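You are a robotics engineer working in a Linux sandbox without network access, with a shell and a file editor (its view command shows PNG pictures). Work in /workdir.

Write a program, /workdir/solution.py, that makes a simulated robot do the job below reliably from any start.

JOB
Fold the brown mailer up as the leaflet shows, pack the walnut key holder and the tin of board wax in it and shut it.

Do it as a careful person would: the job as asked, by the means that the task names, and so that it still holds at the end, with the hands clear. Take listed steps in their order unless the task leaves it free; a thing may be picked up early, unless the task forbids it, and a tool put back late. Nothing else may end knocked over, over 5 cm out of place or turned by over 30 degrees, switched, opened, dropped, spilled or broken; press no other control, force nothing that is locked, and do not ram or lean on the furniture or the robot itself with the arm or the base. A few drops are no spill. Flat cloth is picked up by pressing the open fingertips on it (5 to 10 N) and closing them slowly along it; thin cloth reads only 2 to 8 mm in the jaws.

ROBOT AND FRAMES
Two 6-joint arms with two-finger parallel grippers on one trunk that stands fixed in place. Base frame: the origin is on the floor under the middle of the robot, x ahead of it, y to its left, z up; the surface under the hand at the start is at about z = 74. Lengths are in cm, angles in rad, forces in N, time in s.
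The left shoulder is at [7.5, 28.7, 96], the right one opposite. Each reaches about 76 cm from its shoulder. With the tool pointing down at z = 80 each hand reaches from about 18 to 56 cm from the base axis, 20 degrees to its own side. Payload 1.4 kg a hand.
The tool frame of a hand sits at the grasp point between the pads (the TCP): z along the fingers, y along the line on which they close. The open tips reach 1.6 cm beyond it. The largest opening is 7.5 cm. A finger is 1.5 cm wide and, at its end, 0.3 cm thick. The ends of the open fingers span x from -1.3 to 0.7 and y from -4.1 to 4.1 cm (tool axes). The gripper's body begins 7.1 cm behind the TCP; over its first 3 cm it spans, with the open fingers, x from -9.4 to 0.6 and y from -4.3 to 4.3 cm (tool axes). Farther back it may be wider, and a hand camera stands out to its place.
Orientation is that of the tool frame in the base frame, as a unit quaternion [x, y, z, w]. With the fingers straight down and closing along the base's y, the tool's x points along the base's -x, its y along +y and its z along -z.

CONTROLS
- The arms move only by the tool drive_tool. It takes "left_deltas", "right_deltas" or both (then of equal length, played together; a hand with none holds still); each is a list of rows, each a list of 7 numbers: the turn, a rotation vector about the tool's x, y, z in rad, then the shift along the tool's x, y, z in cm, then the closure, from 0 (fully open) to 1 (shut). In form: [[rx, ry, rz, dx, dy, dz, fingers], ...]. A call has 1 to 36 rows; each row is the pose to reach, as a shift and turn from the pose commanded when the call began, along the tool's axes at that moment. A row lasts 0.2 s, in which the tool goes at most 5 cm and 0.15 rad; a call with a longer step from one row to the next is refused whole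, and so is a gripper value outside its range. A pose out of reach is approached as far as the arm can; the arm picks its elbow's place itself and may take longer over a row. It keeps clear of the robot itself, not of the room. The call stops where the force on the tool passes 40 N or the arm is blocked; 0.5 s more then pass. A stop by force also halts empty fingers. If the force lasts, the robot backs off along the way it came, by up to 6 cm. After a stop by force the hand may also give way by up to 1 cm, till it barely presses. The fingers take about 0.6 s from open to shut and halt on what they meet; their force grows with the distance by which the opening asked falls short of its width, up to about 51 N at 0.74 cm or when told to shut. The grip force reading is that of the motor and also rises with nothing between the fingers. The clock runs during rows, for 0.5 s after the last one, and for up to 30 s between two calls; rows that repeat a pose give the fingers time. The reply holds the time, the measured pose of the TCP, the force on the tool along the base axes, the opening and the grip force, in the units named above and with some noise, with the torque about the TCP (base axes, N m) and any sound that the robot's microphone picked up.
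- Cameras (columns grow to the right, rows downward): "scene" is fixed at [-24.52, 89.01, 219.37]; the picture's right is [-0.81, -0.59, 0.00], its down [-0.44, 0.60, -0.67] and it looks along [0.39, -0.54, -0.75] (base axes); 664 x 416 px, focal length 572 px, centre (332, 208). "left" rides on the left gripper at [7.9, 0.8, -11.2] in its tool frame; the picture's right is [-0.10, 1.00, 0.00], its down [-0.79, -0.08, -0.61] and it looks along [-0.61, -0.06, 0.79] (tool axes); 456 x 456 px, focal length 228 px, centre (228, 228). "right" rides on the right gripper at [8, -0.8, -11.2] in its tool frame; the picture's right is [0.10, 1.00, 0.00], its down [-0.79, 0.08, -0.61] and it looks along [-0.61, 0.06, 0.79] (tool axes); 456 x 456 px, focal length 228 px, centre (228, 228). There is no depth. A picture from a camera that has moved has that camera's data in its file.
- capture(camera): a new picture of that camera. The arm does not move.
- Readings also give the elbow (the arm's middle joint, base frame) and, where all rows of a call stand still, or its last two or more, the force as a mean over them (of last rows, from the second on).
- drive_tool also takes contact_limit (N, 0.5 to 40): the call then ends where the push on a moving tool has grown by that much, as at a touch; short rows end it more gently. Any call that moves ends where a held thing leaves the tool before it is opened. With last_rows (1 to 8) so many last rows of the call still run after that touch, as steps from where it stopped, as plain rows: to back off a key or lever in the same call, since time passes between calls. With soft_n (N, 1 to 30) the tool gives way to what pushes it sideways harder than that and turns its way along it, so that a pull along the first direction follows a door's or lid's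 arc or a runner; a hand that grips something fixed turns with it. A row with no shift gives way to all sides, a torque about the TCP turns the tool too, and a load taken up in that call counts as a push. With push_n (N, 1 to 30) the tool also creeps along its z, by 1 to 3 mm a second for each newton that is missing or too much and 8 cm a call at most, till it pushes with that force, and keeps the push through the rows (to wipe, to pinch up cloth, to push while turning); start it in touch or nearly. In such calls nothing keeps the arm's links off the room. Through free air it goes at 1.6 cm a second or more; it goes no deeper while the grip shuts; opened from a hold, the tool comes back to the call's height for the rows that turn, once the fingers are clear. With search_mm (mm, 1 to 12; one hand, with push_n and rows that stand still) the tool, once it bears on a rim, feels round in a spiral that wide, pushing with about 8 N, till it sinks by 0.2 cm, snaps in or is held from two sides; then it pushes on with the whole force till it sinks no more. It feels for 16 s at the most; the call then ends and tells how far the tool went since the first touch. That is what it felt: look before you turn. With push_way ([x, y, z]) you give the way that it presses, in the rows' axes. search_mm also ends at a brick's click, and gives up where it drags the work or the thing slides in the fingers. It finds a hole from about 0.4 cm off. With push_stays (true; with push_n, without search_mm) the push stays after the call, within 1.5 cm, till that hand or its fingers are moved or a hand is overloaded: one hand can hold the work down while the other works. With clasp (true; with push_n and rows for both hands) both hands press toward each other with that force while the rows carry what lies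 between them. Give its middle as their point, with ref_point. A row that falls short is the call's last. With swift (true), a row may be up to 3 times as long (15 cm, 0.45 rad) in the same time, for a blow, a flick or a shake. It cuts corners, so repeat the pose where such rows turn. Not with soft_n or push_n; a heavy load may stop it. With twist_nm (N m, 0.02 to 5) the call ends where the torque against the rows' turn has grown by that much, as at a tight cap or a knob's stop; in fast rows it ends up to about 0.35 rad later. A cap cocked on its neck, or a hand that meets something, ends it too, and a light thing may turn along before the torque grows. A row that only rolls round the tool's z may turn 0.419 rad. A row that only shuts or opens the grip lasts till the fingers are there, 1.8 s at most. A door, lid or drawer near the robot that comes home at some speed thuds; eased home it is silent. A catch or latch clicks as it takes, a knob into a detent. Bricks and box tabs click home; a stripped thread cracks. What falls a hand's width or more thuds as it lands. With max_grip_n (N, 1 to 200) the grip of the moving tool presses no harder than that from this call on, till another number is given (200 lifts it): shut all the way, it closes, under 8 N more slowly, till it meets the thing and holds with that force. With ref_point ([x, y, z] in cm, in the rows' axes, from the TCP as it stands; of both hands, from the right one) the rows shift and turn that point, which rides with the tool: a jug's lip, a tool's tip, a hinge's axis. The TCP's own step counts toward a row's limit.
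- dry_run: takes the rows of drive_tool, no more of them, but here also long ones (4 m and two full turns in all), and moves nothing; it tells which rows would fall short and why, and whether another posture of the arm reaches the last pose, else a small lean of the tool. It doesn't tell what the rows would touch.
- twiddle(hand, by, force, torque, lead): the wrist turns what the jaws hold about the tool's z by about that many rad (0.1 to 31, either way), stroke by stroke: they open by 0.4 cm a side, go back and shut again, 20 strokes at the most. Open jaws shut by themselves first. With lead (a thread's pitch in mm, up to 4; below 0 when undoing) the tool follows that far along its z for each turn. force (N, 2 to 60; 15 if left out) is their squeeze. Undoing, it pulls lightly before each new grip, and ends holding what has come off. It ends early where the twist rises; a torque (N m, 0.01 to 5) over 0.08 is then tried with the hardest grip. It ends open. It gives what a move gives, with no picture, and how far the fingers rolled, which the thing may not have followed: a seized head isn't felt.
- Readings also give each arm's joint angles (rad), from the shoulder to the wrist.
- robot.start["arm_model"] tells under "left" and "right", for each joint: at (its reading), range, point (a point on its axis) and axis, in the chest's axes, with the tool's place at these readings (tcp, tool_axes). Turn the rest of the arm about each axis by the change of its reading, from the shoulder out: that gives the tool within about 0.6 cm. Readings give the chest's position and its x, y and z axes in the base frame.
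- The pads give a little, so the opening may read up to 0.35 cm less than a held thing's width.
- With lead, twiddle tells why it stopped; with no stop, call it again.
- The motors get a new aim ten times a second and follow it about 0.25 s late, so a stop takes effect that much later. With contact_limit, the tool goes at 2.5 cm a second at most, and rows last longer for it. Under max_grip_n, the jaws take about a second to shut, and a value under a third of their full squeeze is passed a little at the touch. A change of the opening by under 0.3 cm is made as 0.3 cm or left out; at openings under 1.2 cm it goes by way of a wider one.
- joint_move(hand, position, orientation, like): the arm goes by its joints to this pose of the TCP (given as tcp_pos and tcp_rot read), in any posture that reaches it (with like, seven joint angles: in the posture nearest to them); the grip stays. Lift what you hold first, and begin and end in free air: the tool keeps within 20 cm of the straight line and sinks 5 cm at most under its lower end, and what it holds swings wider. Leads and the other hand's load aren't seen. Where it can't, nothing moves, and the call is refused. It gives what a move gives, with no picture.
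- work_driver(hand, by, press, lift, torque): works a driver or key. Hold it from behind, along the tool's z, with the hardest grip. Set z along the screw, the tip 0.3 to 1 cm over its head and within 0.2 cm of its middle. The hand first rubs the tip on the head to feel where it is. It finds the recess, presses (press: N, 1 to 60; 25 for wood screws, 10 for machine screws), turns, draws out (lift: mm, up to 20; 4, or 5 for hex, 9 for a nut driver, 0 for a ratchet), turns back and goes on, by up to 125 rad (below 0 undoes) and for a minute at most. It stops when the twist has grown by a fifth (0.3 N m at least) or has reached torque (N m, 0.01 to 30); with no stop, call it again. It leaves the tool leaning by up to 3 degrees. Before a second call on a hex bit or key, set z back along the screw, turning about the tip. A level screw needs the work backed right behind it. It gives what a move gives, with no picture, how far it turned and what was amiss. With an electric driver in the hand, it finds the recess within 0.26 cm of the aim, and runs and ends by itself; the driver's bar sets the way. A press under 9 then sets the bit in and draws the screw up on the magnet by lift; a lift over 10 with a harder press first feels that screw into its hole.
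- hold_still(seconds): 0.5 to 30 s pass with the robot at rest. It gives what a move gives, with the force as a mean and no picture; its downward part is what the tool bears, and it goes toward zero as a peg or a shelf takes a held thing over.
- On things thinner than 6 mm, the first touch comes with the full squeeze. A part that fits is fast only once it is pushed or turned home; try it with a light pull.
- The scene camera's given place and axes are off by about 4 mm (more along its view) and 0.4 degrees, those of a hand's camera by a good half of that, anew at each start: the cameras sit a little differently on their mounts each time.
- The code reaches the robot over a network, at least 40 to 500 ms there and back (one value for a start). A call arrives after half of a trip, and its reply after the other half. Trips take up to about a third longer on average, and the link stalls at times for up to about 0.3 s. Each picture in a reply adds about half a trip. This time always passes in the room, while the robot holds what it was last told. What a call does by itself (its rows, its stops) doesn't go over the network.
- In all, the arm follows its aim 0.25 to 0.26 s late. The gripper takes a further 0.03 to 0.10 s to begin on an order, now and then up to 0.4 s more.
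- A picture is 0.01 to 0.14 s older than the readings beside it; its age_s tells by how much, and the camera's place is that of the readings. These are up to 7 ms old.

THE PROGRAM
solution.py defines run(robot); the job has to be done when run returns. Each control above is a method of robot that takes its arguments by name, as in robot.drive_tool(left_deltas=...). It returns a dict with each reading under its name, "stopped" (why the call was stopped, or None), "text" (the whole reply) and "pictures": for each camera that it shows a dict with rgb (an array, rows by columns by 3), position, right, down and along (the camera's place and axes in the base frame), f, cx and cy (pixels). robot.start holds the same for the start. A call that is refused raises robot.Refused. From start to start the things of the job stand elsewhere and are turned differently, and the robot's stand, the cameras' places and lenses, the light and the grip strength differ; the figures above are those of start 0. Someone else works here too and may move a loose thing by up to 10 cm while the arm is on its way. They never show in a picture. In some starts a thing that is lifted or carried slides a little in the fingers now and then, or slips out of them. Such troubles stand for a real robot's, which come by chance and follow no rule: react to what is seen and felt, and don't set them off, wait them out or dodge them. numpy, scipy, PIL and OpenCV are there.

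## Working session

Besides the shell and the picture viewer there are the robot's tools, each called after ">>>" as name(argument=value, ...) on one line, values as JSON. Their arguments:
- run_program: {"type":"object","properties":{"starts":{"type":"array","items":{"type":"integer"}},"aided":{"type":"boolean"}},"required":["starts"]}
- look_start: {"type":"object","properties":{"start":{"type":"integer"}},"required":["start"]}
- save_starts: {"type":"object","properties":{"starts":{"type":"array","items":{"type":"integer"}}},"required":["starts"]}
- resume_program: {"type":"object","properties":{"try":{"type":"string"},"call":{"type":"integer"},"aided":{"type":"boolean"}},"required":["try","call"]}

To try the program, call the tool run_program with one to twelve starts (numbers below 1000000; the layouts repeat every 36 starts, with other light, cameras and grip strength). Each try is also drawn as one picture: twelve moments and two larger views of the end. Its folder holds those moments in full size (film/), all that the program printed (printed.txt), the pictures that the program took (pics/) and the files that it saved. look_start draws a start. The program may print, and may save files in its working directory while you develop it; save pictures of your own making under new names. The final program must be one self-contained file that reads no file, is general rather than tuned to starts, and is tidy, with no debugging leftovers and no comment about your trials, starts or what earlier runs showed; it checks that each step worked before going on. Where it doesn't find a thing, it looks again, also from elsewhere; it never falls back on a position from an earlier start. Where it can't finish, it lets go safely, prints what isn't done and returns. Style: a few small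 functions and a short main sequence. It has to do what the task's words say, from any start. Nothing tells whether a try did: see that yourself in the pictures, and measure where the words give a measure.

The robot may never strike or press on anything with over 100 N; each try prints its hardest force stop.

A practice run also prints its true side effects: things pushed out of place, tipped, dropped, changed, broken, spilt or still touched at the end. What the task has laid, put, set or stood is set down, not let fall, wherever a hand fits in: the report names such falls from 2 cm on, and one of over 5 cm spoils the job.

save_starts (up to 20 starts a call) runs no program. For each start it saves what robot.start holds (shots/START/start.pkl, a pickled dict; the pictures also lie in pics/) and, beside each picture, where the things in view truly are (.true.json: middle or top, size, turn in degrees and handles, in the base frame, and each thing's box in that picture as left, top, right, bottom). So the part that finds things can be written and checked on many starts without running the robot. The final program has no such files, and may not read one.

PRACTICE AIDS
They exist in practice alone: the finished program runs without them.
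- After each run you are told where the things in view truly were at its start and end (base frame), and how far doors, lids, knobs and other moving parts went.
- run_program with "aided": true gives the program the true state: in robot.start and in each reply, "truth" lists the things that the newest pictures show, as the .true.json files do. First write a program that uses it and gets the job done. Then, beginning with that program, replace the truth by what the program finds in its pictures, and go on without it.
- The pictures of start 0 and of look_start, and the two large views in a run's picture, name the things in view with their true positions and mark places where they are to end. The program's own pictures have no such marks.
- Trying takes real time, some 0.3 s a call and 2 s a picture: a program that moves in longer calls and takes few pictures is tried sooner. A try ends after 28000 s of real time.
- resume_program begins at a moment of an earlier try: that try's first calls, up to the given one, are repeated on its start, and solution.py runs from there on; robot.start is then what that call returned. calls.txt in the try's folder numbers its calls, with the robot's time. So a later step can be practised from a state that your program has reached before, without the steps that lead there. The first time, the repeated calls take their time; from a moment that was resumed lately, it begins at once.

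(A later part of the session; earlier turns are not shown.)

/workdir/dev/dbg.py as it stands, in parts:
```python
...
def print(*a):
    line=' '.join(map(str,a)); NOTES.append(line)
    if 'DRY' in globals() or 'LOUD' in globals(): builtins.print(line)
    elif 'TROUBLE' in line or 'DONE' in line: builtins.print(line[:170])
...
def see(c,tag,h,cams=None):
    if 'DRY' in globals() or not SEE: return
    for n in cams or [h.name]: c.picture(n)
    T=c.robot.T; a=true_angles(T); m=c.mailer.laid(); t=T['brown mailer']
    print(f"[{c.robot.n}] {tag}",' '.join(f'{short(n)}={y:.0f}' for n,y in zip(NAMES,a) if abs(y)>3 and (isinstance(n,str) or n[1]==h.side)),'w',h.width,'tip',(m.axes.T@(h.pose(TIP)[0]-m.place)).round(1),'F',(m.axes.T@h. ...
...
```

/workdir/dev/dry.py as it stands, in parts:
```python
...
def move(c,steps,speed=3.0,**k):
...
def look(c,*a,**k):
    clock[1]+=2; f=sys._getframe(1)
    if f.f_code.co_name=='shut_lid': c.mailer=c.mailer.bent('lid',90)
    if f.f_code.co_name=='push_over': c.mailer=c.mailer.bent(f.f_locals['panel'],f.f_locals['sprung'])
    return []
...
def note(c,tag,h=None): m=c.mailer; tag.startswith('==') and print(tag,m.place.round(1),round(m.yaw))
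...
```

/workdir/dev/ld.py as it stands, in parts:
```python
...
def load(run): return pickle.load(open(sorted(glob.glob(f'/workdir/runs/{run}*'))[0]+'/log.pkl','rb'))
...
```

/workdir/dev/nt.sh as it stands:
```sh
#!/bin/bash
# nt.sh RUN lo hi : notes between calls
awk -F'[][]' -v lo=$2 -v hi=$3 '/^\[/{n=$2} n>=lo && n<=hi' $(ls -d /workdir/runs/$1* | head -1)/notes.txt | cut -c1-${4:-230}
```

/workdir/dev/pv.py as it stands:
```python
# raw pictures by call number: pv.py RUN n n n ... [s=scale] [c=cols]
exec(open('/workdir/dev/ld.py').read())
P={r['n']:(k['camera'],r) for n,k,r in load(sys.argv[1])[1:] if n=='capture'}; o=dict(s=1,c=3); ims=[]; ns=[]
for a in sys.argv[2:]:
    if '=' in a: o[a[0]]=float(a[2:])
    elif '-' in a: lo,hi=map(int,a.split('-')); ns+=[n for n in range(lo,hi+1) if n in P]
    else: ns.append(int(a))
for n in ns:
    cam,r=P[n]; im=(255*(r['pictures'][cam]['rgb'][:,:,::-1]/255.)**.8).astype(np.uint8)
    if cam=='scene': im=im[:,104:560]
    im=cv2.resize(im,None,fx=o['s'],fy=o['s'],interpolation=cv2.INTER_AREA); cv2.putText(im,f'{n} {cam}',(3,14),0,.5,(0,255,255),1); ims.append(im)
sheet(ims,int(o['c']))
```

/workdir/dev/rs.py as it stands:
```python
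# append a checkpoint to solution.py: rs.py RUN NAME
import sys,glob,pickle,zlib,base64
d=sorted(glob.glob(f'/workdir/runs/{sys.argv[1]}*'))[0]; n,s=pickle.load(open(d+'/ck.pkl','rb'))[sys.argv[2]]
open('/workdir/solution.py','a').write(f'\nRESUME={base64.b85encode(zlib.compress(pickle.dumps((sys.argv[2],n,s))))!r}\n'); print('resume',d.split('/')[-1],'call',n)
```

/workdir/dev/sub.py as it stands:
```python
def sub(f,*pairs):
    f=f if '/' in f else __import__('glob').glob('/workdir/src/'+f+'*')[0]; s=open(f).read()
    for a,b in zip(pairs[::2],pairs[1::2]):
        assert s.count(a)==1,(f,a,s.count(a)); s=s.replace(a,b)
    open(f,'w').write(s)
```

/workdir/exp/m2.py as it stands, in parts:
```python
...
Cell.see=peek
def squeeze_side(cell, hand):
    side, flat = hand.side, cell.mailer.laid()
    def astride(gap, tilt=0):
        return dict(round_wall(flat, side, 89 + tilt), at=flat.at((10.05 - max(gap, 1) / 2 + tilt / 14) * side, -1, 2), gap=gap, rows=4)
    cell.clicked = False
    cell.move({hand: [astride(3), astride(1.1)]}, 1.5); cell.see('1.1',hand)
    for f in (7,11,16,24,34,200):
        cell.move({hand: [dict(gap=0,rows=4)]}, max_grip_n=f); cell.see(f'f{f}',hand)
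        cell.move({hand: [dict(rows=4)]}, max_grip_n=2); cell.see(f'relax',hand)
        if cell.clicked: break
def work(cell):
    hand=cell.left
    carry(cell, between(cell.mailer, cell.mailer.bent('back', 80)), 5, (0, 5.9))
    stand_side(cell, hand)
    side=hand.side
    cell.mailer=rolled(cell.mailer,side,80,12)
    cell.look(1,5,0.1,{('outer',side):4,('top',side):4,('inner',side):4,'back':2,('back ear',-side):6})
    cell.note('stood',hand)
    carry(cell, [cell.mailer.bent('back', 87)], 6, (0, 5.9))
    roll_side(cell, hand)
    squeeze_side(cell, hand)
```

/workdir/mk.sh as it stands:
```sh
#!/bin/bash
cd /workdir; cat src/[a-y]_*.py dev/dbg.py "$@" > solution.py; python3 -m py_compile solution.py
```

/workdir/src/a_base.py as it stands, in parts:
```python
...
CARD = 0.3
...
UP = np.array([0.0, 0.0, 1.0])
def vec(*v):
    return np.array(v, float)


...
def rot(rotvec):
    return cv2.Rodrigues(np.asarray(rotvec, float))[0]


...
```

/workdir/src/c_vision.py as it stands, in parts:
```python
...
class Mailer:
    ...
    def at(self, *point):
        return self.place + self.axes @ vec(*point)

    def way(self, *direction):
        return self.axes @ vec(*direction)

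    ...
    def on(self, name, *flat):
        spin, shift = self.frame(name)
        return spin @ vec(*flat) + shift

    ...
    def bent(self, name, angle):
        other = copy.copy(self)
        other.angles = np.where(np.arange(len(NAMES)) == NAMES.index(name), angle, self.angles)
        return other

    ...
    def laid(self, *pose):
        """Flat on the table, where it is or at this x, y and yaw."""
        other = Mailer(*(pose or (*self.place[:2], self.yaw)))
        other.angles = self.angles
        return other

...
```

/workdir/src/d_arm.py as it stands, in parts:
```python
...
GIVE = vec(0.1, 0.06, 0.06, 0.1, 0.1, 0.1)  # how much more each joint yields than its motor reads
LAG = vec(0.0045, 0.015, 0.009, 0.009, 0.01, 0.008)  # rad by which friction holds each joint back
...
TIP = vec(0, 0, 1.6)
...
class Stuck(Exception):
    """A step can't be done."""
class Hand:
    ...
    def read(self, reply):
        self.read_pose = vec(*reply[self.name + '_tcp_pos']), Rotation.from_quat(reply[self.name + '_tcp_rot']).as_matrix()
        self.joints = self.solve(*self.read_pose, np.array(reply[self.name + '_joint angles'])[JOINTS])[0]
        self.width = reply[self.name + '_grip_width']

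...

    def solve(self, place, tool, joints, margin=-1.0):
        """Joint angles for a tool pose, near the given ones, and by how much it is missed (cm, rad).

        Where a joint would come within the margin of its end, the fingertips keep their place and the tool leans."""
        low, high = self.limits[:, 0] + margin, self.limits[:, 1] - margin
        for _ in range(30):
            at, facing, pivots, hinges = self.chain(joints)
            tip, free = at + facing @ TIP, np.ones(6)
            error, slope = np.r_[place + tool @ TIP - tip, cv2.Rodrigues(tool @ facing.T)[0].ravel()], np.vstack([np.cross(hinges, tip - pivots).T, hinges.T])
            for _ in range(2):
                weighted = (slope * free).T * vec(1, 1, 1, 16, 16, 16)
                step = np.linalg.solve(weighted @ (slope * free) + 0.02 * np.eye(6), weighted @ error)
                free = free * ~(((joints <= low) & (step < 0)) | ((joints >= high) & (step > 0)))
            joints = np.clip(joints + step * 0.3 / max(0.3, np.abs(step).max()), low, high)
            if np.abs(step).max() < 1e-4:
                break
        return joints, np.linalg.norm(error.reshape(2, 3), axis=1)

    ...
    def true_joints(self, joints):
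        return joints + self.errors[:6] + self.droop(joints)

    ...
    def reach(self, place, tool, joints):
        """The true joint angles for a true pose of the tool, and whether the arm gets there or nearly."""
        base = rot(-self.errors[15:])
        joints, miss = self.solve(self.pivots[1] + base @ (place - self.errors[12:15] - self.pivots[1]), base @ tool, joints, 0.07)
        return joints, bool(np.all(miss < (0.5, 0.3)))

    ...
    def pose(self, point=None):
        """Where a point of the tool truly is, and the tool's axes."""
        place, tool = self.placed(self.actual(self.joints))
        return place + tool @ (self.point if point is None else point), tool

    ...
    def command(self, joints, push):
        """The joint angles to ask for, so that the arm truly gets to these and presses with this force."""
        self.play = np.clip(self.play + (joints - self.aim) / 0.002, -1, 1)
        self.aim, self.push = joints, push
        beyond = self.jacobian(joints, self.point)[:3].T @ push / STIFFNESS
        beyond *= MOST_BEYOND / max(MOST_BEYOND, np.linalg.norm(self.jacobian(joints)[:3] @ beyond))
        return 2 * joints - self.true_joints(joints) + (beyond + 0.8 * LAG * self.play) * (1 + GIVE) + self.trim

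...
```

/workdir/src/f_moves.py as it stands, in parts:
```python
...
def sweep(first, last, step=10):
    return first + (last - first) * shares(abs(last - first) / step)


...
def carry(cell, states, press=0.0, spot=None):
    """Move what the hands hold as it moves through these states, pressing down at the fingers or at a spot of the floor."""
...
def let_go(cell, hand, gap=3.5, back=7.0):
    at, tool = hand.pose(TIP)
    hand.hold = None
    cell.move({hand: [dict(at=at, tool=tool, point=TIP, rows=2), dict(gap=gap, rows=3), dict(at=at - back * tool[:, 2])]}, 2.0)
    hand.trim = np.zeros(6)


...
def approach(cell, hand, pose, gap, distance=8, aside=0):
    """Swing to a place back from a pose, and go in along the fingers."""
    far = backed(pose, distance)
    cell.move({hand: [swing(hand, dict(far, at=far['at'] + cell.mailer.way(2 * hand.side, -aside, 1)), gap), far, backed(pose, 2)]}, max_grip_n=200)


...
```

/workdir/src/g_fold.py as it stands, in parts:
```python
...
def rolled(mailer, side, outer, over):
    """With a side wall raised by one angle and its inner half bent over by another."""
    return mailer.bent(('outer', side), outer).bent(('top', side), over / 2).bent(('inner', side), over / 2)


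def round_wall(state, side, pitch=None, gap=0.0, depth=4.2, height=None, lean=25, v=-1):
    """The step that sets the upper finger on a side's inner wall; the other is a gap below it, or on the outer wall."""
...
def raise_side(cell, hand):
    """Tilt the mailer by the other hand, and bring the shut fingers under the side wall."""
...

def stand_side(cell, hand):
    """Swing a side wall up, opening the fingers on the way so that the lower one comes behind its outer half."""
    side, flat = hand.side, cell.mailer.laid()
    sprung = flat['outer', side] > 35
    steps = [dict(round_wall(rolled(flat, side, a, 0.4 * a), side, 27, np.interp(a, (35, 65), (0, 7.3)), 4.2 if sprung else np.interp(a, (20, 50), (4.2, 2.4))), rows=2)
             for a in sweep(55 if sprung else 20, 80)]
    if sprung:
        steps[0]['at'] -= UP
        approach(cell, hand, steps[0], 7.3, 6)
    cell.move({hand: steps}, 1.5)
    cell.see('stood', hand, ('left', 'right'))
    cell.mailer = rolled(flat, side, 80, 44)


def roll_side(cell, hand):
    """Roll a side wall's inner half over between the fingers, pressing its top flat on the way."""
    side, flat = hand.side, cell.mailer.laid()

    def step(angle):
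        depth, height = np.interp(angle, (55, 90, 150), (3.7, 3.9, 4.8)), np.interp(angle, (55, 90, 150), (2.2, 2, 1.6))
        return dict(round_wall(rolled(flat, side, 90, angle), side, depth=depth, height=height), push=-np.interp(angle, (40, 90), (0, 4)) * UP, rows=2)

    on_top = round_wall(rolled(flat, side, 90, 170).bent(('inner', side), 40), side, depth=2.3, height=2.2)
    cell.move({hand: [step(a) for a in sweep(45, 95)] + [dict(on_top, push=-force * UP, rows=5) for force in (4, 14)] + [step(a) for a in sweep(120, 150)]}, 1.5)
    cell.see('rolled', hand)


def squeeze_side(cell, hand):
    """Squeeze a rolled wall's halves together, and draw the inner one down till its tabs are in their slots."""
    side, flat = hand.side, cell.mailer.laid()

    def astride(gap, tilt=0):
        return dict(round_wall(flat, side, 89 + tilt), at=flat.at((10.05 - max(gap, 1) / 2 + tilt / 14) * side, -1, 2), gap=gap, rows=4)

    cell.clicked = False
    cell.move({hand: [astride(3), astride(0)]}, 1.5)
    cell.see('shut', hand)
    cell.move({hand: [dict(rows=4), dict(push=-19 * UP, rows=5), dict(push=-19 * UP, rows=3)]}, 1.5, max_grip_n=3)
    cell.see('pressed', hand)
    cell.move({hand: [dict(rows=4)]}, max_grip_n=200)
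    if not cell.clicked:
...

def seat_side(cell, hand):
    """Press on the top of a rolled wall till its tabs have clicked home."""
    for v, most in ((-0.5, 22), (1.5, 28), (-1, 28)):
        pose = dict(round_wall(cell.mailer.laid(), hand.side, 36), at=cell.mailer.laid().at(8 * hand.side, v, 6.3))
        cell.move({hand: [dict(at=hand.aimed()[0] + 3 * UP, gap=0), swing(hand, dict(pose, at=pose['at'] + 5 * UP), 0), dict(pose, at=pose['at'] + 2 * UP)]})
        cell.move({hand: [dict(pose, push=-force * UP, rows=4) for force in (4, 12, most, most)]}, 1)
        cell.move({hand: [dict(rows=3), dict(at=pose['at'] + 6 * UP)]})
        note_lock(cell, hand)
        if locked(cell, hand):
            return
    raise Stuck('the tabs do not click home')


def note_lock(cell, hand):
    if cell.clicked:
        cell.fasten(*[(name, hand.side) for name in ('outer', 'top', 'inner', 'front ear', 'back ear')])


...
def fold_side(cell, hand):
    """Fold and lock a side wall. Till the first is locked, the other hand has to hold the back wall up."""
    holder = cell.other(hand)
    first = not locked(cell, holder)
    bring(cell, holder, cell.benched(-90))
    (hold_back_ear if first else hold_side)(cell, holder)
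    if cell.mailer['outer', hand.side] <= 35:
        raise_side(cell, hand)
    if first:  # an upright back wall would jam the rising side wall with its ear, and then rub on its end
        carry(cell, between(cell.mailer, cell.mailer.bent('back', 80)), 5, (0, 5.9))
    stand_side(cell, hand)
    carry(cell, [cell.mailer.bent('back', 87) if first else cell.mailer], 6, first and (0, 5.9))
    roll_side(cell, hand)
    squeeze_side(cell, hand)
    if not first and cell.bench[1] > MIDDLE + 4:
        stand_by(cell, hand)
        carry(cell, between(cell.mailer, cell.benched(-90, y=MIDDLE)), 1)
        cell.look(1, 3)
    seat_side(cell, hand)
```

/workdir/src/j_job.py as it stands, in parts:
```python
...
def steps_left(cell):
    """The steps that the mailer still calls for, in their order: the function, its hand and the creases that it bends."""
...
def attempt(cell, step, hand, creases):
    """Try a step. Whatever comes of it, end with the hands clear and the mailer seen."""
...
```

View /workdir/view/a.png

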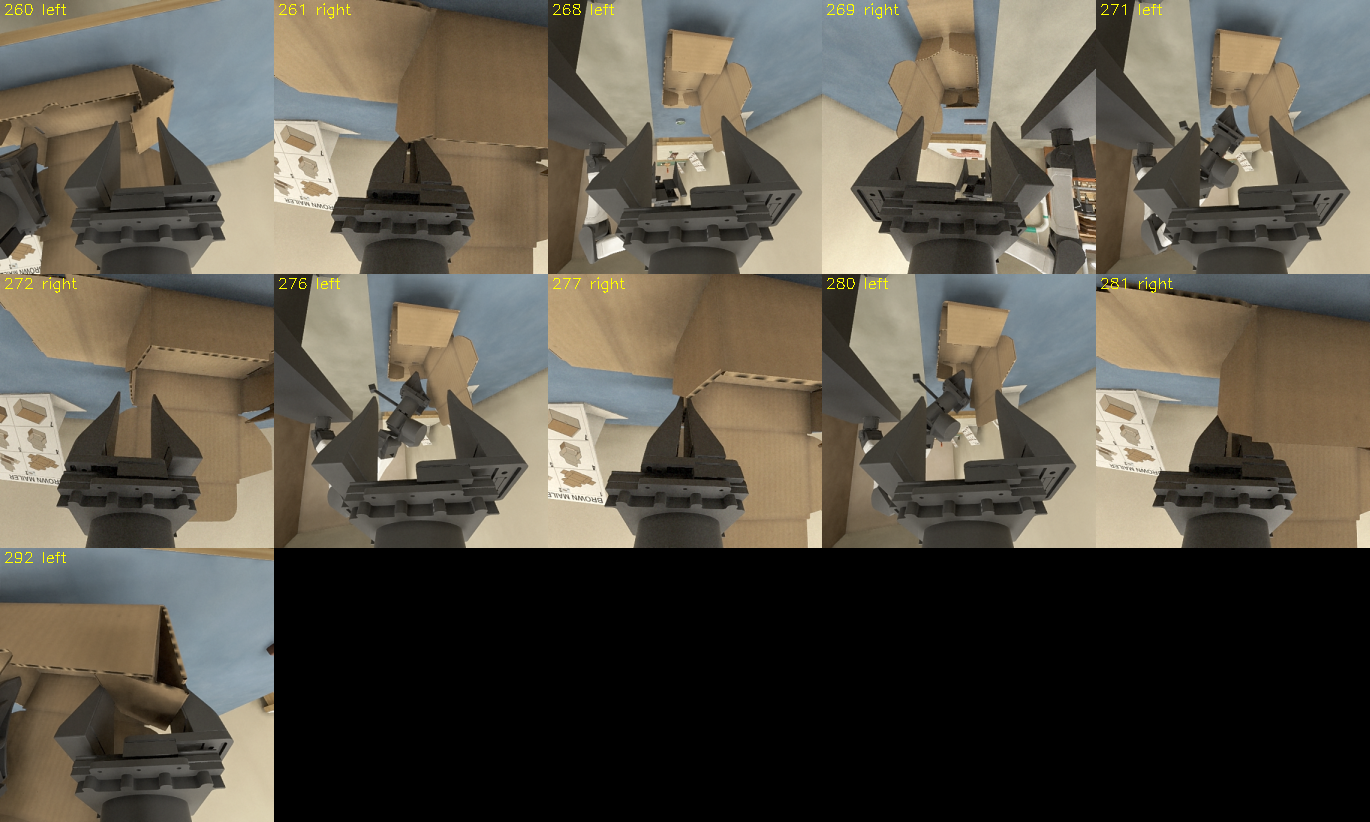

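```bash
cd /workdir && cat dev/sub.py; python3 - <<'EOF'
exec(open('dev/sub.py').read())
s=open('src/g_fold.py').read()
a,b=s.index('def stand_side'),s.index('def seat_side')
new='''def stand_side(cell, hand):
    """Swing a side wall up, opening the fingers on the way so that the lower one comes behind its outer half."""
    side, flat = hand.side, cell.mailer.laid()
    steps = [round_wall(rolled(flat, side, a, 0.4 * a), side, 27, np.interp(a, (35, 65), (0, 7.3)), np.interp(a, (20, 50), (4.2, 2.4))) for a in sweep(20, 80)]
    cell.move({hand: [dict(step, rows=2) for step in steps]}, 1.5)
    cell.mailer = rolled(flat, side, 80, 12)


def stand_sprung_side(cell, hand):
    """Take a side wall that has sprung open between the fingers, and swing it up."""
    side, flat = hand.side, cell.mailer.laid()
    steps = [round_wall(rolled(flat, side, a, 80), side, depth=3.5, height=3.5) for a in sweep(flat['outer', side] - 20, 88)]
    approach(cell, hand, steps[0], 7.5, 7)
    cell.move({hand: [dict(steps[0], gap=7.5)] + [dict(step, rows=2) for step in steps]}, 1.5)
    cell.mailer = rolled(flat, side, 85, 104)


def roll_side(cell, hand):
    """Roll a side wall's inner half over between the fingers, pressing its top flat on the way."""
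    side, flat = hand.side, cell.mailer.laid()

    def step(angle):
        depth, height = np.interp(angle, (55, 90, 150), (3.7, 3.9, 4.8)), np.interp(angle, (55, 90, 150), (2.2, 2, 1.6))
        return dict(round_wall(rolled(flat, side, 90, angle), side, depth=depth, height=height), push=-np.interp(angle, (40, 90), (0, 4)) * UP, rows=2)

    on_top = round_wall(rolled(flat, side, 90, 170).bent(('inner', side), 40), side, depth=2.3, height=2.2)
    steps = [step(a) for a in sweep(np.clip(flat['top', side] + flat['inner', side], 45, 90), 95)]
    cell.move({hand: steps + [dict(on_top, push=-force * UP, rows=5) for force in (4, 14)] + [step(a) for a in sweep(120, 150)]}, 1.5)
    cell.see('rolled', hand)


def squeeze_side(cell, hand):
    """Squeeze a rolled wall's halves together, and draw the inner one down till its tabs are in their slots."""
    side, flat = hand.side, cell.mailer.laid()

    def astride(gap, tilt=0):
        return dict(round_wall(flat, side, 89 + tilt), at=flat.at((10.05 - max(gap, 1) / 2 + tilt / 14) * side, -1, 2.2), gap=gap, rows=4)

    cell.clicked = False
    cell.move({hand: [astride(3), astride(0)]}, 1.5)
    cell.see('shut', hand)
    cell.move({hand: [dict(rows=2)]}, max_grip_n=3)
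    for force in (16, 23, 30, 37):
        if not cell.clicked:
            cell.move({hand: [dict(push=-force * UP, rows=5)]}, 1.5)
            cell.see('pressed', hand)
    cell.move({hand: [dict(at=hand.pose()[0], rows=4)]}, max_grip_n=200)
    if not cell.clicked:
        cell.move({hand: [dict(gap=1.4, rows=3), astride(1.4)] + [dict(astride(1.4, tilt), push=-5 * UP) for tilt in (4, 7, 10, 12)]}, 1.5)
        cell.see('tilted', hand)
    cell.mailer = rolled(cell.mailer, side, 90, 180)
    note_lock(cell, hand)
    let_go(cell, hand, 4, 9)
    cell.look(0.5, 1.5, 0.1, {('outer', side): 35})
    cell.note('squeezed', hand)
    if cell.mailer['outer', side] < 75:
        cell.mailer = cell.mailer.bent(('top', side), 40).bent(('inner', side), 64)
        raise Stuck('the side wall has sprung back')


'''
open('src/g_fold.py','w').write(s[:a]+new+s[b:])
sub('g_','''    if cell.mailer['outer', hand.side] <= 35:
        raise_side(cell, hand)''','''    sprung = cell.mailer['outer', hand.side] > 35
    if not sprung:
        raise_side(cell, hand)''','''    stand_side(cell, hand)
    carry(''','''    (stand_sprung_side if sprung else stand_side)(cell, hand)
    cell.look(1, 5, 0.1, {**{(name, hand.side): 5 for name in ('outer', 'top', 'inner')}, 'back': 2, ('back ear', holder.side): 6})
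    cell.note('stood', hand)
    carry(''')
s=open('exp/m2.py').read()
open('exp/m3.py','w').write(s[:s.index('def squeeze_side')]+"UNTIL='fold_side_r'\n")
EOF
./mk.sh exp/m3.py && python3 dev/rs.py 094_start10 fold_side_l 2>&1 | tail -1
```

```text
def sub(f,*pairs):
    f=f if '/' in f else __import__('glob').glob('/workdir/src/'+f+'*')[0]; s=open(f).read()
    for a,b in zip(pairs[::2],pairs[1::2]):
        assert s.count(a)==1,(f,a,s.count(a)); s=s.replace(a,b)
    open(f,'w').write(s)
resume 094_start10 call 269
```

>>> resume_program(try="094_start10", call=269, aided=true)

```text
start 10: the program ran to its end; ended at 795 s after 107 calls; force stops 0; side effects: none; picture: runs/098_start10/film.png
truly, at the start (base frame, cm): brown mailer middle [47.2, -4.5, 74.1], turned 47.0 degrees; walnut key holder middle [47.4, 33.0, 74.9], turned -123.0 degrees; brown mailer inside top [47.0, -4.3, 74.3], turned 47.0 degrees; tin of board wax middle [46.5, -28.8, 74.9], turned -32.0 degrees; brown mailer tuck flap middle [28.0, 13.7, 74.1], turned to -0.0 degrees (shut 90.0, open 0.0); brown mailer lid middle [34.2, 7.8, 74.1], turned to -0.0 degrees (shut 90.0, open 0.0); brown mailer right lid wing middle [41.7, 15.9, 74.1], turned to 0.0 degrees (shut 90.0, open 0.0); brown mailer left lid wing middle [26.6, -0.2, 74.1], turned to -0.0 degrees (shut 90.0, open 0.0); brown mailer back wall middle [40.7, 1.7, 74.1], turned to -0.0 degrees (shut 90.0, open 0.0); brown mailer right back ear middle [49.1, 10.4, 74.1], turned to 0.0 degrees (shut 90.0, open 0.0); brown mailer left back ear middle [32.4, -7.2, 74.1], turned to 0.0 degrees (shut 90.0, open 0.0); brown mailer right outer wall middle [56.2, 4.9, 74.1], turned to -0.0 degrees (shut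 90.0, open 0.0); brown mailer left outer wall middle [38.3, -14.0, 74.1], turned to -0.0 degrees (shut 90.0, open 0.0); brown mailer right wall top middle [58.6, 7.5, 74.1], turned to 0.0 degrees (shut 90.0, open 0.0); brown mailer left wall top middle [35.9, -16.5, 74.1], turned to 0.0 degrees (shut 90.0, open 0.0); brown mailer right inner wall middle [60.9, 9.9, 74.1], turned to 0.0 degrees (shut 90.0, open 0.0)
truly, at the end (base frame, cm): brown mailer middle [44.0, 8.9, 74.1], turned -95.0 degrees; walnut key holder middle [45.8, 47.5, 74.9], turned 177.0 degrees; brown mailer inside top [44.4, 8.9, 74.3], turned -95.0 degrees; tin of board wax middle [46.5, -28.8, 74.9], turned -32.0 degrees; brown mailer right lid wing middle [51.2, -2.8, 86.1], turned to 0.1 degrees (shut 90.0, open 0.0); brown mailer left inner wall middle [44.9, 20.0, 81.0], turned to 63.6 degrees (shut 90.0, open 0.0); brown mailer left wall top middle [45.1, 22.7, 79.3], turned to 40.8 degrees (shut 90.0, open 0.0); brown mailer left lid wing middle [52.7, 19.2, 86.1], turned to 5.9 degrees (shut 90.0, open 0.0); brown mailer right front ear middle [39.5, -1.0, 77.4], turned to 74.3 degrees (shut 90.0, open 0.0); brown mailer tuck flap middle [53.6, 8.1, 94.4], turned to 0.1 degrees (shut 90.0, open 0.0); brown mailer left front ear middle [41.2, 19.0, 77.4], turned to 82.6 degrees (shut 90.0, open 0.0); brown mailer right back ear middle [47.1, -1.3, 77.6], turned to 80.7 degrees (shut 90.0, open 0.0); brown mailer left outer wall middle [44.9, 20.7, 76.6], turned to 49.7 degrees (shut 90.0, open 0.0); brown mailer right inner wall middle [42.4, -11.0, 74.2], turned to -0.0 degrees (shut 90.0, open 0.0); brown mailer right wall top middle [42.7, -7.5, 74.2], turned to 0.0 degrees (shut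 90.0, open 0.0); brown mailer right outer wall middle [42.9, -4.1, 74.2], turned to 0.2 degrees (shut 90.0, open 0.0)
truly, parts that move: brown mailer tuck flap turns from 90 (shut) to 0 (open) degrees: -0 at the start, -0 to 0.1 on the way, 0.1 at the end; brown mailer lid turns from 90 (shut) to 0 (open) degrees: -0 at the start, -0 to 0.3 on the way, 0.1 at the end; brown mailer right lid wing turns from 90 (shut) to 0 (open) degrees: 0 at the start, 0 to 0.1 on the way, 0.1 at the end; brown mailer left lid wing turns from 90 (shut) to 0 (open) degrees: -0 at the start, -1.3 to 7.5 on the way, 5.9 at the end; brown mailer back wall turns from 90 (shut) to 0 (open) degrees: -0 at the start, -0 to 92.3 on the way, 80 at the end; brown mailer right back ear turns from 90 (shut) to 0 (open) degrees: 0 at the start, 0 to 96.1 on the way, 80.7 at the end; brown mailer left back ear turns from 90 (shut) to 0 (open) degrees: 0 at the start, 0 to 90 on the way, 78.1 at the end; brown mailer right outer wall turns from 90 (shut) to 0 (open) degrees: -0 at the start, -0 to 1.2 on the way, 0.2 at the end
[283] TROUBLE stopped in row 24 (left hand): the arm was blocked (forearm on something outside); the commanded pose is now the measured one ['fold_side:1357', 'stand_sprung_side:1276', 'approach:955', 'move:654']
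[291] == fold_side_l: [43.4  9.   0.2] -94 t0 true [43.4  9.7  0.1] -94 t0 q[432  36] front=86/83 back=80/92 Rfe=74/74 Rbe=88/81 Lfe=74/80 Lbe=76/78 Lo=45/48 Lt=53/41 Li=57/64
[304] TROUBLE stopped in row 26 (left hand): the arm was blocked (forearm on something outside); the commanded pose is now the measured one ['fold_side:1357', 'stand_sprung_side:1276', 'approach:955', 'move:654']
[312] == fold_side_l: [44.5  9.7  0.2] -101 t0 true [44.5 10.3  0.1] -100 t0 q[494  30] front=84/83 back=80/92 Rfe=74/74 Rbe=88/81 Lfe=74/80 Lbe=76/78 Lo=46/48 Lt=47/41
[339] TROUBLE stopped in row 22 (left hand): the arm was blocked (forearm on something outside); the commanded pose is now the measured one ['fold_side:1357', 'stand_sprung_side:1276', 'approach:955', 'move:654']
[347] == fold_side_l: [43.6  9.3  0.2] -95 t0 true [43.6 10.   0.1] -94 t0 q[511  29] front=86/86 back=80/92 Rfe=74/74 Rbe=88/81 Lfe=74/83 Lbe=76/78 Lo=47/47
[362] TROUBLE left hand out of reach, approached as far as the arm can: row 11 (row 11: the arm can't take that pose from this posture; short by 0.1 cm and 0.087 ra ['fold_side:1357', 'stand_sprung_side:1277', 'move:658']
[373] == fold_side_l: [44.1  8.3  0.1] -95 t0 true [44.   8.9  0.1] -95 t0 q[488  34] front=86/86 back=79/92 Rfe=74/74 Rbe=88/81 Lfe=74/83 Lbe=76/88 Lo=49/50 Lt=54/41 Li=55/64
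[373] TROUBLE fold side fails ['work:1695']
[376] end: [44.1  8.3  0.1] -95 t0 true [44.   8.9  0.1] -95 t0 q[488  34] front=86/86 back=79/92 Rfe=74/74 Rbe=88/81 Lfe=74/83 Lbe=76/88 Lo=49/50 Lt=54/41 Li=55/64
```

```bash
cd /workdir && python3 - <<'EOF'
exec(open('dev/sub.py').read())
s=open('src/g_fold.py').read()
a,b=s.index('def stand_sprung_side'),s.index('def roll_side')
new='''def stand_sprung_side(cell, hand):
    """Swing up a side wall that has sprung open, with the lower finger behind its outer half."""
    side, flat = hand.side, cell.mailer.laid()
    tool = round_wall(flat, side, 30)['tool']
    steps = [dict(at=rolled(flat, side, a, 0).on(('outer', side), 13.6 * side, -1, -CARD), tool=tool, point=TIP - vec(0, 3.75, 0) * np.sign(tool[2, 1]), rows=2)
             for a in sweep(flat['outer', side] - 15, 88)]
    approach(cell, hand, steps[0], 7.5, 6)
    cell.move({hand: steps}, 1.5)
    cell.mailer = rolled(flat, side, 85, 104)


'''
open('src/g_fold.py','w').write(s[:a]+new+s[b:])
sub('d_','''        return 2 * joints - self.true_joints(joints) + (beyond + 0.8 * LAG * self.play) * (1 + GIVE) + self.trim''',
'''        asked = 2 * joints - self.true_joints(joints) + (beyond + 0.8 * LAG * self.play) * (1 + GIVE) + self.trim
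        return np.clip(asked, self.limits[:, 0] + 0.03, self.limits[:, 1] - 0.03)''')
EOF
grep -h "out of reach" runs/09[04]*/notes.txt | cut -c1-100 | head; cat > /tmp/q.py <<'EOF'
exec(open('/workdir/dev/ld.py').read())
for run in('094_start26','098'):
  for n,k,r in load(run)[1:]:
    if n=='drive_tool' and 'out of reach' in r['text']: print(r['n'],[l for l in r['text'].split('\n') if 'out of reach' in l][0][:400],r['left_joint angles'],r['right_joint angles'])
EOF
python3 /tmp/q.py
```

```text
[43] TROUBLE left hand out of reach, approached as far as the arm can: row 11 (row 11: the arm would
[50] TROUBLE left hand out of reach, approached as far as the arm can: row 12 (row 12: the arm would
[57] TROUBLE left hand out of reach, approached as far as the arm can: row 12 (row 12: the arm would
[64] TROUBLE left hand out of reach, approached as far as the arm can: row 12 (row 12: the arm would
[125] TROUBLE left hand out of reach, approached as far as the arm can: row 6 (row 6: joint 6 at its
[422] TROUBLE left hand out of reach, approached as far as the arm can: row 7 (row 7: joint 6 at its
[439] TROUBLE left hand out of reach, approached as far as the arm can: row 8 (row 8: joint 6 at its
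[457] TROUBLE left hand out of reach, approached as far as the arm can: row 8 (row 8: joint 6 at its
[475] TROUBLE left hand out of reach, approached as far as the arm can: row 8 (row 8: joint 6 at its
125 left hand out of reach, approached as far as the arm can: row 6 (row 6: joint 6 at its end (1 is at the shoulder); short by 0.8 cm and 0.017 rad) [-0.122, 1.11, 0.0, 1.14, 1.386, 0.641, -2.046] [0.468, 0.002, 0.0, 1.756, 0.878, 1.131, -0.754]
126 left hand out of reach, approached as far as the arm can: row 7 (row 7: joint 6 at its end (1 is at the shoulder); short by 1.0 cm and 0.017 rad) [-0.155, 1.1, 0.0, 1.124, 1.391, 0.651, -2.047] [0.468, 0.002, 0.0, 1.756, 0.878, 1.131, -0.754]
422 left hand out of reach, approached as far as the arm can: row 7 (row 7: joint 6 at its end (1 is at the shoulder); short by 0.5 cm and 0.017 rad) [-0.038, 0.634, 0.0, 1.265, 1.468, 0.763, -2.049] [0.49, 0.918, 0.0, 0.801, 1.302, 0.916, -1.403]
439 left hand out of reach, approached as far as the arm can: row 8 (row 8: joint 6 at its end (1 is at the shoulder); short by 0.6 cm and 0.017 rad) [-0.04, 0.618, 0.0, 1.285, 1.457, 0.768, -2.04] [0.489, 0.948, 0.0, 0.738, 1.347, 0.911, -1.405]
457 left hand out of reach, approached as far as the arm can: row 8 (row 8: joint 6 at its end (1 is at the shoulder); short by 0.6 cm and 0.017 rad) [-0.037, 0.62, 0.0, 1.297, 1.459, 0.763, -2.046] [0.487, 0.972, 0.0, 0.716, 1.367, 0.904, -1.408]
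475 left hand out of reach, approached as far as the arm can: row 8 (row 8: joint 6 at its end (1 is at the shoulder); short by 0.6 cm and 0.035 rad) [-0.038, 0.611, 0.0, 1.311, 1.457, 0.763, -2.046] [0.49, 0.934, 0.0, 0.787, 1.328, 0.906, -1.414]
362 left hand out of reach, approached as far as the arm can: row 11 (row 11: the arm can't take that pose from this posture; short by 0.1 cm and 0.087 rad) [-0.309, 1.129, 0.0, 1.497, 0.913, 0.108, -0.387] [0.742, 0.757, 0.0, 1.63, 0.264, 2.007, 0.749]
364 left hand out of reach, approached as far as the arm can: row 6 (row 6: joint 4 at its end (1 is at the shoulder); short by 1.8 cm and 0.017 rad) [-0.3, 1.271, 0.0, 1.147, 1.534, 0.166, -0.829] [0.742, 0.757, 0.0, 1.627, 0.257, 2.009, 0.756]
366 left hand out of reach, approached as far as the arm can: row 3 (row 3: joint 4 at its end (1 is at the shoulder); short by 1.4 cm and 0.087 rad) [-0.25, 1.246, 0.0, 1.147, 1.527, 0.227, -0.864] [0.726, 0.459, 0.0, 1.716, 0.503, 1.815, 0.476]
```

```bash
cd /workdir && python3 - <<'EOF'
exec(open('dev/sub.py').read())
sub('d_','def solve(self, place, tool, joints, margin=-1.0):','def solve(self, place, tool, joints, low=-np.inf, high=np.inf):',
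'''would come within the margin of its end, the fingertips keep their place and the tool leans."""
        low, high = self.limits[:, 0] + margin, self.limits[:, 1] - margin
''','''would pass its limit, the fingertips keep their place and the tool leans."""
''',
'''        base = rot(-self.errors[15:])
        joints, miss = self.solve(self.pivots[1] + base @ (place - self.errors[12:15] - self.pivots[1]), base @ tool, joints, 0.07)''',
'''        base, limits = rot(-self.errors[15:]), (self.limits + (0.06, -0.06)).T + self.errors[:6]
        joints, miss = self.solve(self.pivots[1] + base @ (place - self.errors[12:15] - self.pivots[1]), base @ tool, joints, *limits)''',
'self.limits[:, 0] + 0.03, self.limits[:, 1] - 0.03)','*(self.limits + (0.02, -0.02)).T)')
EOF
grep -n "solve(" src/*.py dev/*.py | grep -v linalg | cut -c1-170; ./mk.sh exp/m3.py && python3 dev/rs.py 094_start10 fold_side_l 2>&1 | tail -1
```

```text
src/d_arm.py:37:        self.joints = self.solve(*self.read_pose, np.array(reply[self.name + '_joint angles'])[JOINTS])[0]
src/d_arm.py:54:    def solve(self, place, tool, joints, low=-np.inf, high=np.inf):
src/d_arm.py:89:        joints, miss = self.solve(self.pivots[1] + base @ (place - self.errors[12:15] - self.pivots[1]), base @ tool, joints, *limits)
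src/e_cell.py:98:            joints = hand.solve(eye - tool @ hand.mount[0], tool, hand.joints)[0]
dev/cg.py:5:    if n=='joint_move': hd=H[k['hand']]; hd.sent=vec(*k['position']),Rotation.from_quat(k['orientation']).as_matrix(); hd.read(r); hd.sent_joints=hd.solve(*hd
dev/cg.py:11:                row=np.array(k[h+'_deltas'][i]); p,R=P[h]; hd.sent=(p+R@row[3:6],R@rot(row[:3])); hd.sent_joints=hd.solve(*hd.sent,hd.sent_joints)[0]; W[h]=7
dev/ld.py:27:                        for row in np.array(k[h+'_deltas']): P=(p+R@row[3:6],R@rot(row[:3])); q=hd.solve(*P,q)[0]
dev/t4.py:12:                    q0=q; P=(p+R@row[3:6],R@rot(row[:3])); q=hd.solve(*P,q)[0]
dev/t4.py:17:        q=hd.solve(eye-tool@hd.mount[0],tool,hd.joints)[0]
dev/t6.py:12:        tool=a0@h.mount[1].T; q=h.solve(e0-tool@h.mount[0],tool,h.joints)[0]
dev/tr.py:16:                    P=(p+R@row[3:6],R@rot(row[:3])); q=h.solve(*P,q)[0]
resume 094_start10 call 269
```

>>> resume_program(try="094_start10", call=269, aided=true)

```text
start 10: the program ran to its end; ended at 975 s after 238 calls; force stops 0; side effects: none; picture: runs/099_start10/film.png
truly, at the start (base frame, cm): brown mailer middle [47.2, -4.5, 74.1], turned 47.0 degrees; walnut key holder middle [47.4, 33.0, 74.9], turned -123.0 degrees; brown mailer inside top [47.0, -4.3, 74.3], turned 47.0 degrees; tin of board wax middle [46.5, -28.8, 74.9], turned -32.0 degrees; brown mailer tuck flap middle [28.0, 13.7, 74.1], turned to -0.0 degrees (shut 90.0, open 0.0); brown mailer lid middle [34.2, 7.8, 74.1], turned to -0.0 degrees (shut 90.0, open 0.0); brown mailer right lid wing middle [41.7, 15.9, 74.1], turned to 0.0 degrees (shut 90.0, open 0.0); brown mailer left lid wing middle [26.6, -0.2, 74.1], turned to -0.0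 degrees (shut 90.0, open 0.0); brown mailer back wall middle [40.7, 1.7, 74.1], turned to -0.0 degrees (shut 90.0, open 0.0); brown mailer right back ear middle [49.1, 10.4, 74.1], turned to 0.0 degrees (shut 90.0, open 0.0); brown mailer left back ear middle [32.4, -7.2, 74.1], turned to 0.0 degrees (shut 90.0, open 0.0); brown mailer right outer wall middle [56.2, 4.9, 74.1], turned to -0.0 degrees (shut 90.0, open 0.0); brown mailer left outer wall middle [38.3, -14.0, 74.1], turned to -0.0 degrees (shut 90.0, open 0.0); brown mailer right wall top middle [58.6, 7.5, 74.1], turned to 0.0 degrees (shut 90.0, open 0.0); brown mailer left wall top middle [35.9, -16.5, 74.1], turned to 0.0 degrees (shut 90.0, open 0.0); brown mailer right inner wall middle [60.9, 9.9, 74.1], turned to 0.0 degrees (shut 90.0, open 0.0)
truly, at the end (base frame, cm): brown mailer middle [42.9, 8.7, 74.1], turned -94.0 degrees; walnut key holder middle [38.7, 48.5, 74.9], turned 180.0 degrees; brown mailer inside top [43.3, 8.7, 74.3], turned -94.0 degrees; tin of board wax middle [46.5, -28.8, 74.9], turned -32.0 degrees; brown mailer right lid wing middle [49.8, -2.8, 86.1], turned to 0.1 degrees (shut 90.0, open 0.0); brown mailer left inner wall middle [43.6, 19.9, 81.2], turned to 71.4 degrees (shut 90.0, open 0.0); brown mailer left lid wing middle [51.0, 19.2, 86.2], turned to 5.9 degrees (shut 90.0, open 0.0); brown mailer left wall top middle [43.8, 22.6, 79.4], turned to 28.2 degrees (shut 90.0, open 0.0); brown mailer left front ear middle [40.0, 18.7, 77.4], turned to 83.4 degrees (shut 90.0, open 0.0); brown mailer right front ear middle [38.6, -1.2, 77.3], turned to 74.1 degrees (shut 90.0, open 0.0); brown mailer tuck flap middle [51.8, 8.1, 94.5], turned to 0.1 degrees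 (shut 90.0, open 0.0); brown mailer left outer wall middle [43.7, 20.5, 76.6], turned to 51.1 degrees (shut 90.0, open 0.0); brown mailer right back ear middle [46.0, -1.4, 77.5], turned to 80.8 degrees (shut 90.0, open 0.0); brown mailer right inner wall middle [41.5, -11.1, 74.2], turned to -0.0 degrees (shut 90.0, open 0.0); brown mailer left back ear middle [47.3, 18.4, 77.5], turned to 80.2 degrees (shut 90.0, open 0.0); brown mailer right wall top middle [41.8, -7.7, 74.2], turned to 0.0 degrees (shut 90.0, open 0.0)
truly, parts that move: brown mailer tuck flap turns from 90 (shut) to 0 (open) degrees: -0 at the start, -0 to 0.1 on the way, 0.1 at the end; brown mailer lid turns from 90 (shut) to 0 (open) degrees: -0 at the start, -0 to 0.3 on the way, -0 at the end; brown mailer right lid wing turns from 90 (shut) to 0 (open) degrees: 0 at the start, 0 to 0.1 on the way, 0.1 at the end; brown mailer left lid wing turns from 90 (shut) to 0 (open) degrees: -0 at the start, -0 to 7.5 on the way, 5.9 at the end; brown mailer back wall turns from 90 (shut) to 0 (open) degrees: -0 at the start, -0 to 92.3 on the way, 81.6 at the end; brown mailer right back ear turns from 90 (shut) to 0 (open) degrees: 0 at the start, 0 to 89.9 on the way, 80.8 at the end; brown mailer left back ear turns from 90 (shut) to 0 (open) degrees: 0 at the start, 0 to 114.6 on the way, 80.2 at the end; brown mailer right outer wall turns from 90 (shut) to 0 (open) degrees: -0 at the start, -0 to 0.5 on the way, 0.3 at the end
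.] [42.6, 8.9, 74.1] -92.0 
436 tilted o 90.4 t 60.3 i 119.2 f 87.3 b 88.0 fe 90 be 89 w 6 u 9.18 gap 1.44 5.0 tip [-9.5 -2.2  1.1] F [-1. -1.  3.] [42.5, 9.0, 74.1] -92.0 
[439] squeezed: [42.6  8.4  0.2] -92 t0 true [42.5  9.   0.1] -92 t0 q[179  43] Rfe=74/74 Lfe=74/84 Lbe=76/89 Lo=42/52 Lt=90/28 Li=90/71 | tip [-8.6 -5.4  9.2] F [ 0. -1.  4.] w 4.03
[439] TROUBLE the side wall has sprung back ['fold_side:1364', 'squeeze_side:1323']
[445] == fold_side_l: [42.7  8.5  0.1] -92 t0 true [42.6  9.   0.1] -92 t0 q[463  35] back=81/88 Rfe=74/74 Rbe=88/81 Lfe=74/84 Lbe=76/80 Lo=48/50 Lt=43/28 Li=61/71
[461] stood: [42.9  8.4  0.2] -93 t0 true [42.8  8.9  0.2] -93 t0 q[149  18] front=86/86 back=80/81 Rfe=74/74 Lfe=74/87 Lbe=76/87 Lo=83/77 Lt=48/28 Li=49/71 | tip [-9.  -1.1  6.5] F [ 3.  2. -1.] w 7.5
467 rolled o 88.9 t 46.3 i 112.5 f 90.0 b 88.1 fe 90 be 89 w 6 u 7.04 gap 3.38 0.4 tip [-8.6 -1.8  1.4] F [-0. -0. -2.] [43.1, 8.6, 74.1] -93.0 
471 shut o 90.5 t 56.8 i 122.6 f 90.0 b 88.3 fe 90 be 89 w 6 u 9.19 gap 0.82 57.8 tip [-9.3 -1.7  1.8] F [-0.  1. -2.] [43.0, 8.6, 74.2] -93.0 
476 pressed o 90.4 t 60.9 i 118.7 f 90.0 b 88.2 fe 90 be 89 w 6 u 9.19 gap 0.93 6.3 tip [-9.3 -1.6  1.7] F [ -1.  -1. -13.] [43.0, 8.6, 74.1] -93.0 
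480 pressed o 90.4 t 61.3 i 118.3 f 89.7 b 88.2 fe 90 be 89 w 6 u 9.19 gap 0.93 4.6 tip [-9.3 -2.2  0.7] F [ -2.  -3. -13.] [43.0, 8.7, 74.1] -93.0 
484 pressed o 90.4 t 61.3 i 118.3 f 88.5 b 88.2 fe 90 be 89 w 6 u 9.19 gap 0.97 5.2 tip [-9.3 -2.3  0.5] F [ -2.  -4. -14.] [43.0, 8.7, 74.1] -93.0 
488 pressed o 90.4 t 61.3 i 118.3 f 88.1 b 88.2 fe 90 be 89 w 6 u 9.19 gap 0.95 4.9 tip [-9.3 -2.4  0.4] F [ -2.  -4. -12.] [43.0, 8.7, 74.1] -93.0 
493 tilted o 90.4 t 60.3 i 119.3 f 85.8 b 89.4 fe 90 be 89 w 6 u 9.19 gap 1.46 6.4 tip [-9.6 -2.3  1. ] F [-1. -1.  3.] [42.9, 8.8, 74.3] -94.0 
[496] squeezed: [42.9  8.2  0.2] -94 t0 true [42.8  8.8  0.1] -93 t0 q[163  48] front=86/86 Rfe=74/74 Lfe=74/84 Lbe=76/89 Lo=40/52 Lt=90/28 Li=90/71 | tip [-8.7 -6.1  8.8] F [ 1. -1.  4.] w 3.97
[496] TROUBLE the side wall has sprung back ['fold_side:1364', 'squeeze_side:1323']
[504] == fold_side_l: [42.9  8.2  0.1] -94 t0 true [42.9  8.7  0.1] -94 t0 q[502  29] front=86/86 back=81/88 Rfe=74/74 Rbe=88/81 Lfe=74/83 Lbe=76/80 Lo=50/51 Lt=48/28 Li=53/71
[504] TROUBLE fold side fails ['work:1697']
[507] end: [42.9  8.2  0.1] -94 t0 true [42.9  8.7  0.1] -94 t0 q[502  29] front=86/86 back=81/88 Rfe=74/74 Rbe=88/81 Lfe=74/83 Lbe=76/80 Lo=50/51 Lt=48/28 Li=53/71
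```

```bash
cd /workdir && dev/nt.sh 099 269 345 200
```

```text
[286] stood: [42.5  8.5  0.2] -90 t0 true [42.4  9.   0.2] -90 t0 q[138  22] front=86/83 back=79/81 Rfe=74/74 Lfe=74/87 Lbe=76/86 Lo=85/77 Lt=50/41 Li=51/64 | tip [-8.9 -0.9  6.4] F [ 2.  1. -0.] w 7.
291 rolled o 91.0 t 6.7 i 112.8 f 90.1 b 80.6 fe 116 be 112 w 6 u 4.11 gap 3.8 31.3 tip [-7.3 -0.7  4.8] F [  6.  10. -32.] [42.6, 8.5, 74.1] -89.0 
296 shut o 90.5 t 56.8 i 122.6 f 89.1 b 88.0 fe 90 be 112 w 6 u 9.19 gap 0.82 57.8 tip [-9.4 -1.6  1.9] F [ 0.  2. -3.] [42.7, 8.8, 74.2] -90.0 
301 pressed o 90.4 t 60.9 i 118.7 f 89.1 b 87.8 fe 90 be 112 w 6 u 9.19 gap 0.91 5.5 tip [-9.3 -1.6  1.7] F [ -1.  -1. -14.] [42.7, 8.8, 74.1] -90.0 
305 pressed o 90.3 t 61.7 i 118.0 f 88.3 b 87.7 fe 90 be 112 w 6 u 9.20 gap 0.95 4.8 tip [-9.4 -2.5  0.4] F [ -2.  -4. -11.] [42.5, 8.9, 74.1] -90.0 
309 pressed o 90.3 t 61.7 i 118.0 f 87.6 b 87.7 fe 90 be 112 w 6 u 9.20 gap 0.95 4.8 tip [-9.4 -2.6  0.3] F [ -2.  -4. -12.] [42.5, 8.9, 74.1] -90.0 
313 pressed o 90.3 t 61.9 i 117.8 f 87.5 b 87.7 fe 90 be 112 w 6 u 9.19 gap 0.95 4.8 tip [-9.4 -2.6  0.3] F [ -2.  -4. -12.] [42.5, 8.9, 74.1] -90.0 
318 tilted o 90.4 t 60.4 i 119.2 f 85.0 b 87.8 fe 90 be 90 w 6 u 9.19 gap 1.46 5.4 tip [-9.7 -2.2  1.2] F [-1. -0.  2.] [42.4, 9.0, 74.1] -90.0 
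[321] squeezed: [42.4  8.4  0.2] -90 t1 true [42.3  8.9  0.1] -90 t0 q[161  48] front=86/85 Rfe=74/74 Lfe=74/83 Lbe=76/90 Lo=42/51 Lt=90/29 Li=90/70 | tip [-8.6 -5.8  9.1] F [ 0. -1.  3.] w 3.97
[321] TROUBLE the side wall has sprung back ['fold_side:1364', 'squeeze_side:1323']
[329] == fold_side_l: [42.4  8.5  0.2] -90 t0 true [42.3  9.   0.1] -90 t0 q[460  38] front=86/85 back=81/88 Rfe=74/74 Rbe=89/81 Lfe=74/83 Lbe=76/80 Lo=50/51 Lt=43/29 Li=52/70
```

```bash
cd /workdir && python3 dev/pv.py 099 285 286 289 290 291 294
```

```text
(no output)
```

View /workdir/view/a.png

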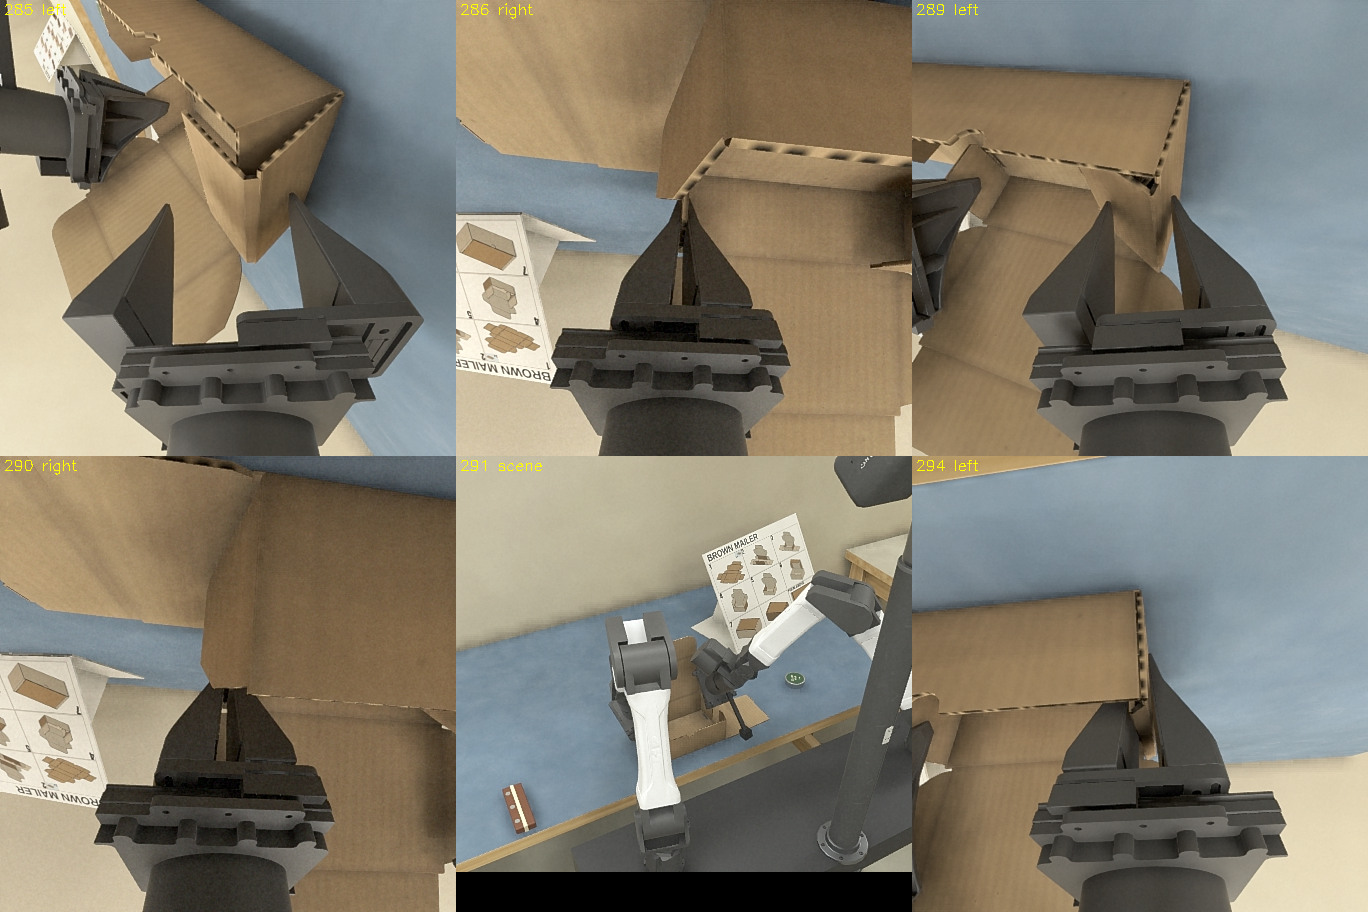

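```bash
cd /workdir && python3 - <<'EOF'
exec(open('dev/sub.py').read())
sub('g_','''    steps = [step(a) for a in sweep(np.clip(flat['top', side] + flat['inner', side], 45, 90), 95)]
    cell.move({hand: steps + ''','''    cell.move({hand: [step(a) for a in sweep(45, 95)] + ''')
EOF
cat >> exp/m3.py <<'EOF'
def work(cell): attempt(cell,*next(steps_left(cell)))
EOF
./mk.sh exp/m3.py && python3 dev/rs.py 094_start10 fold_side_l 2>&1 | tail -1
```

```text
resume 094_start10 call 269
```

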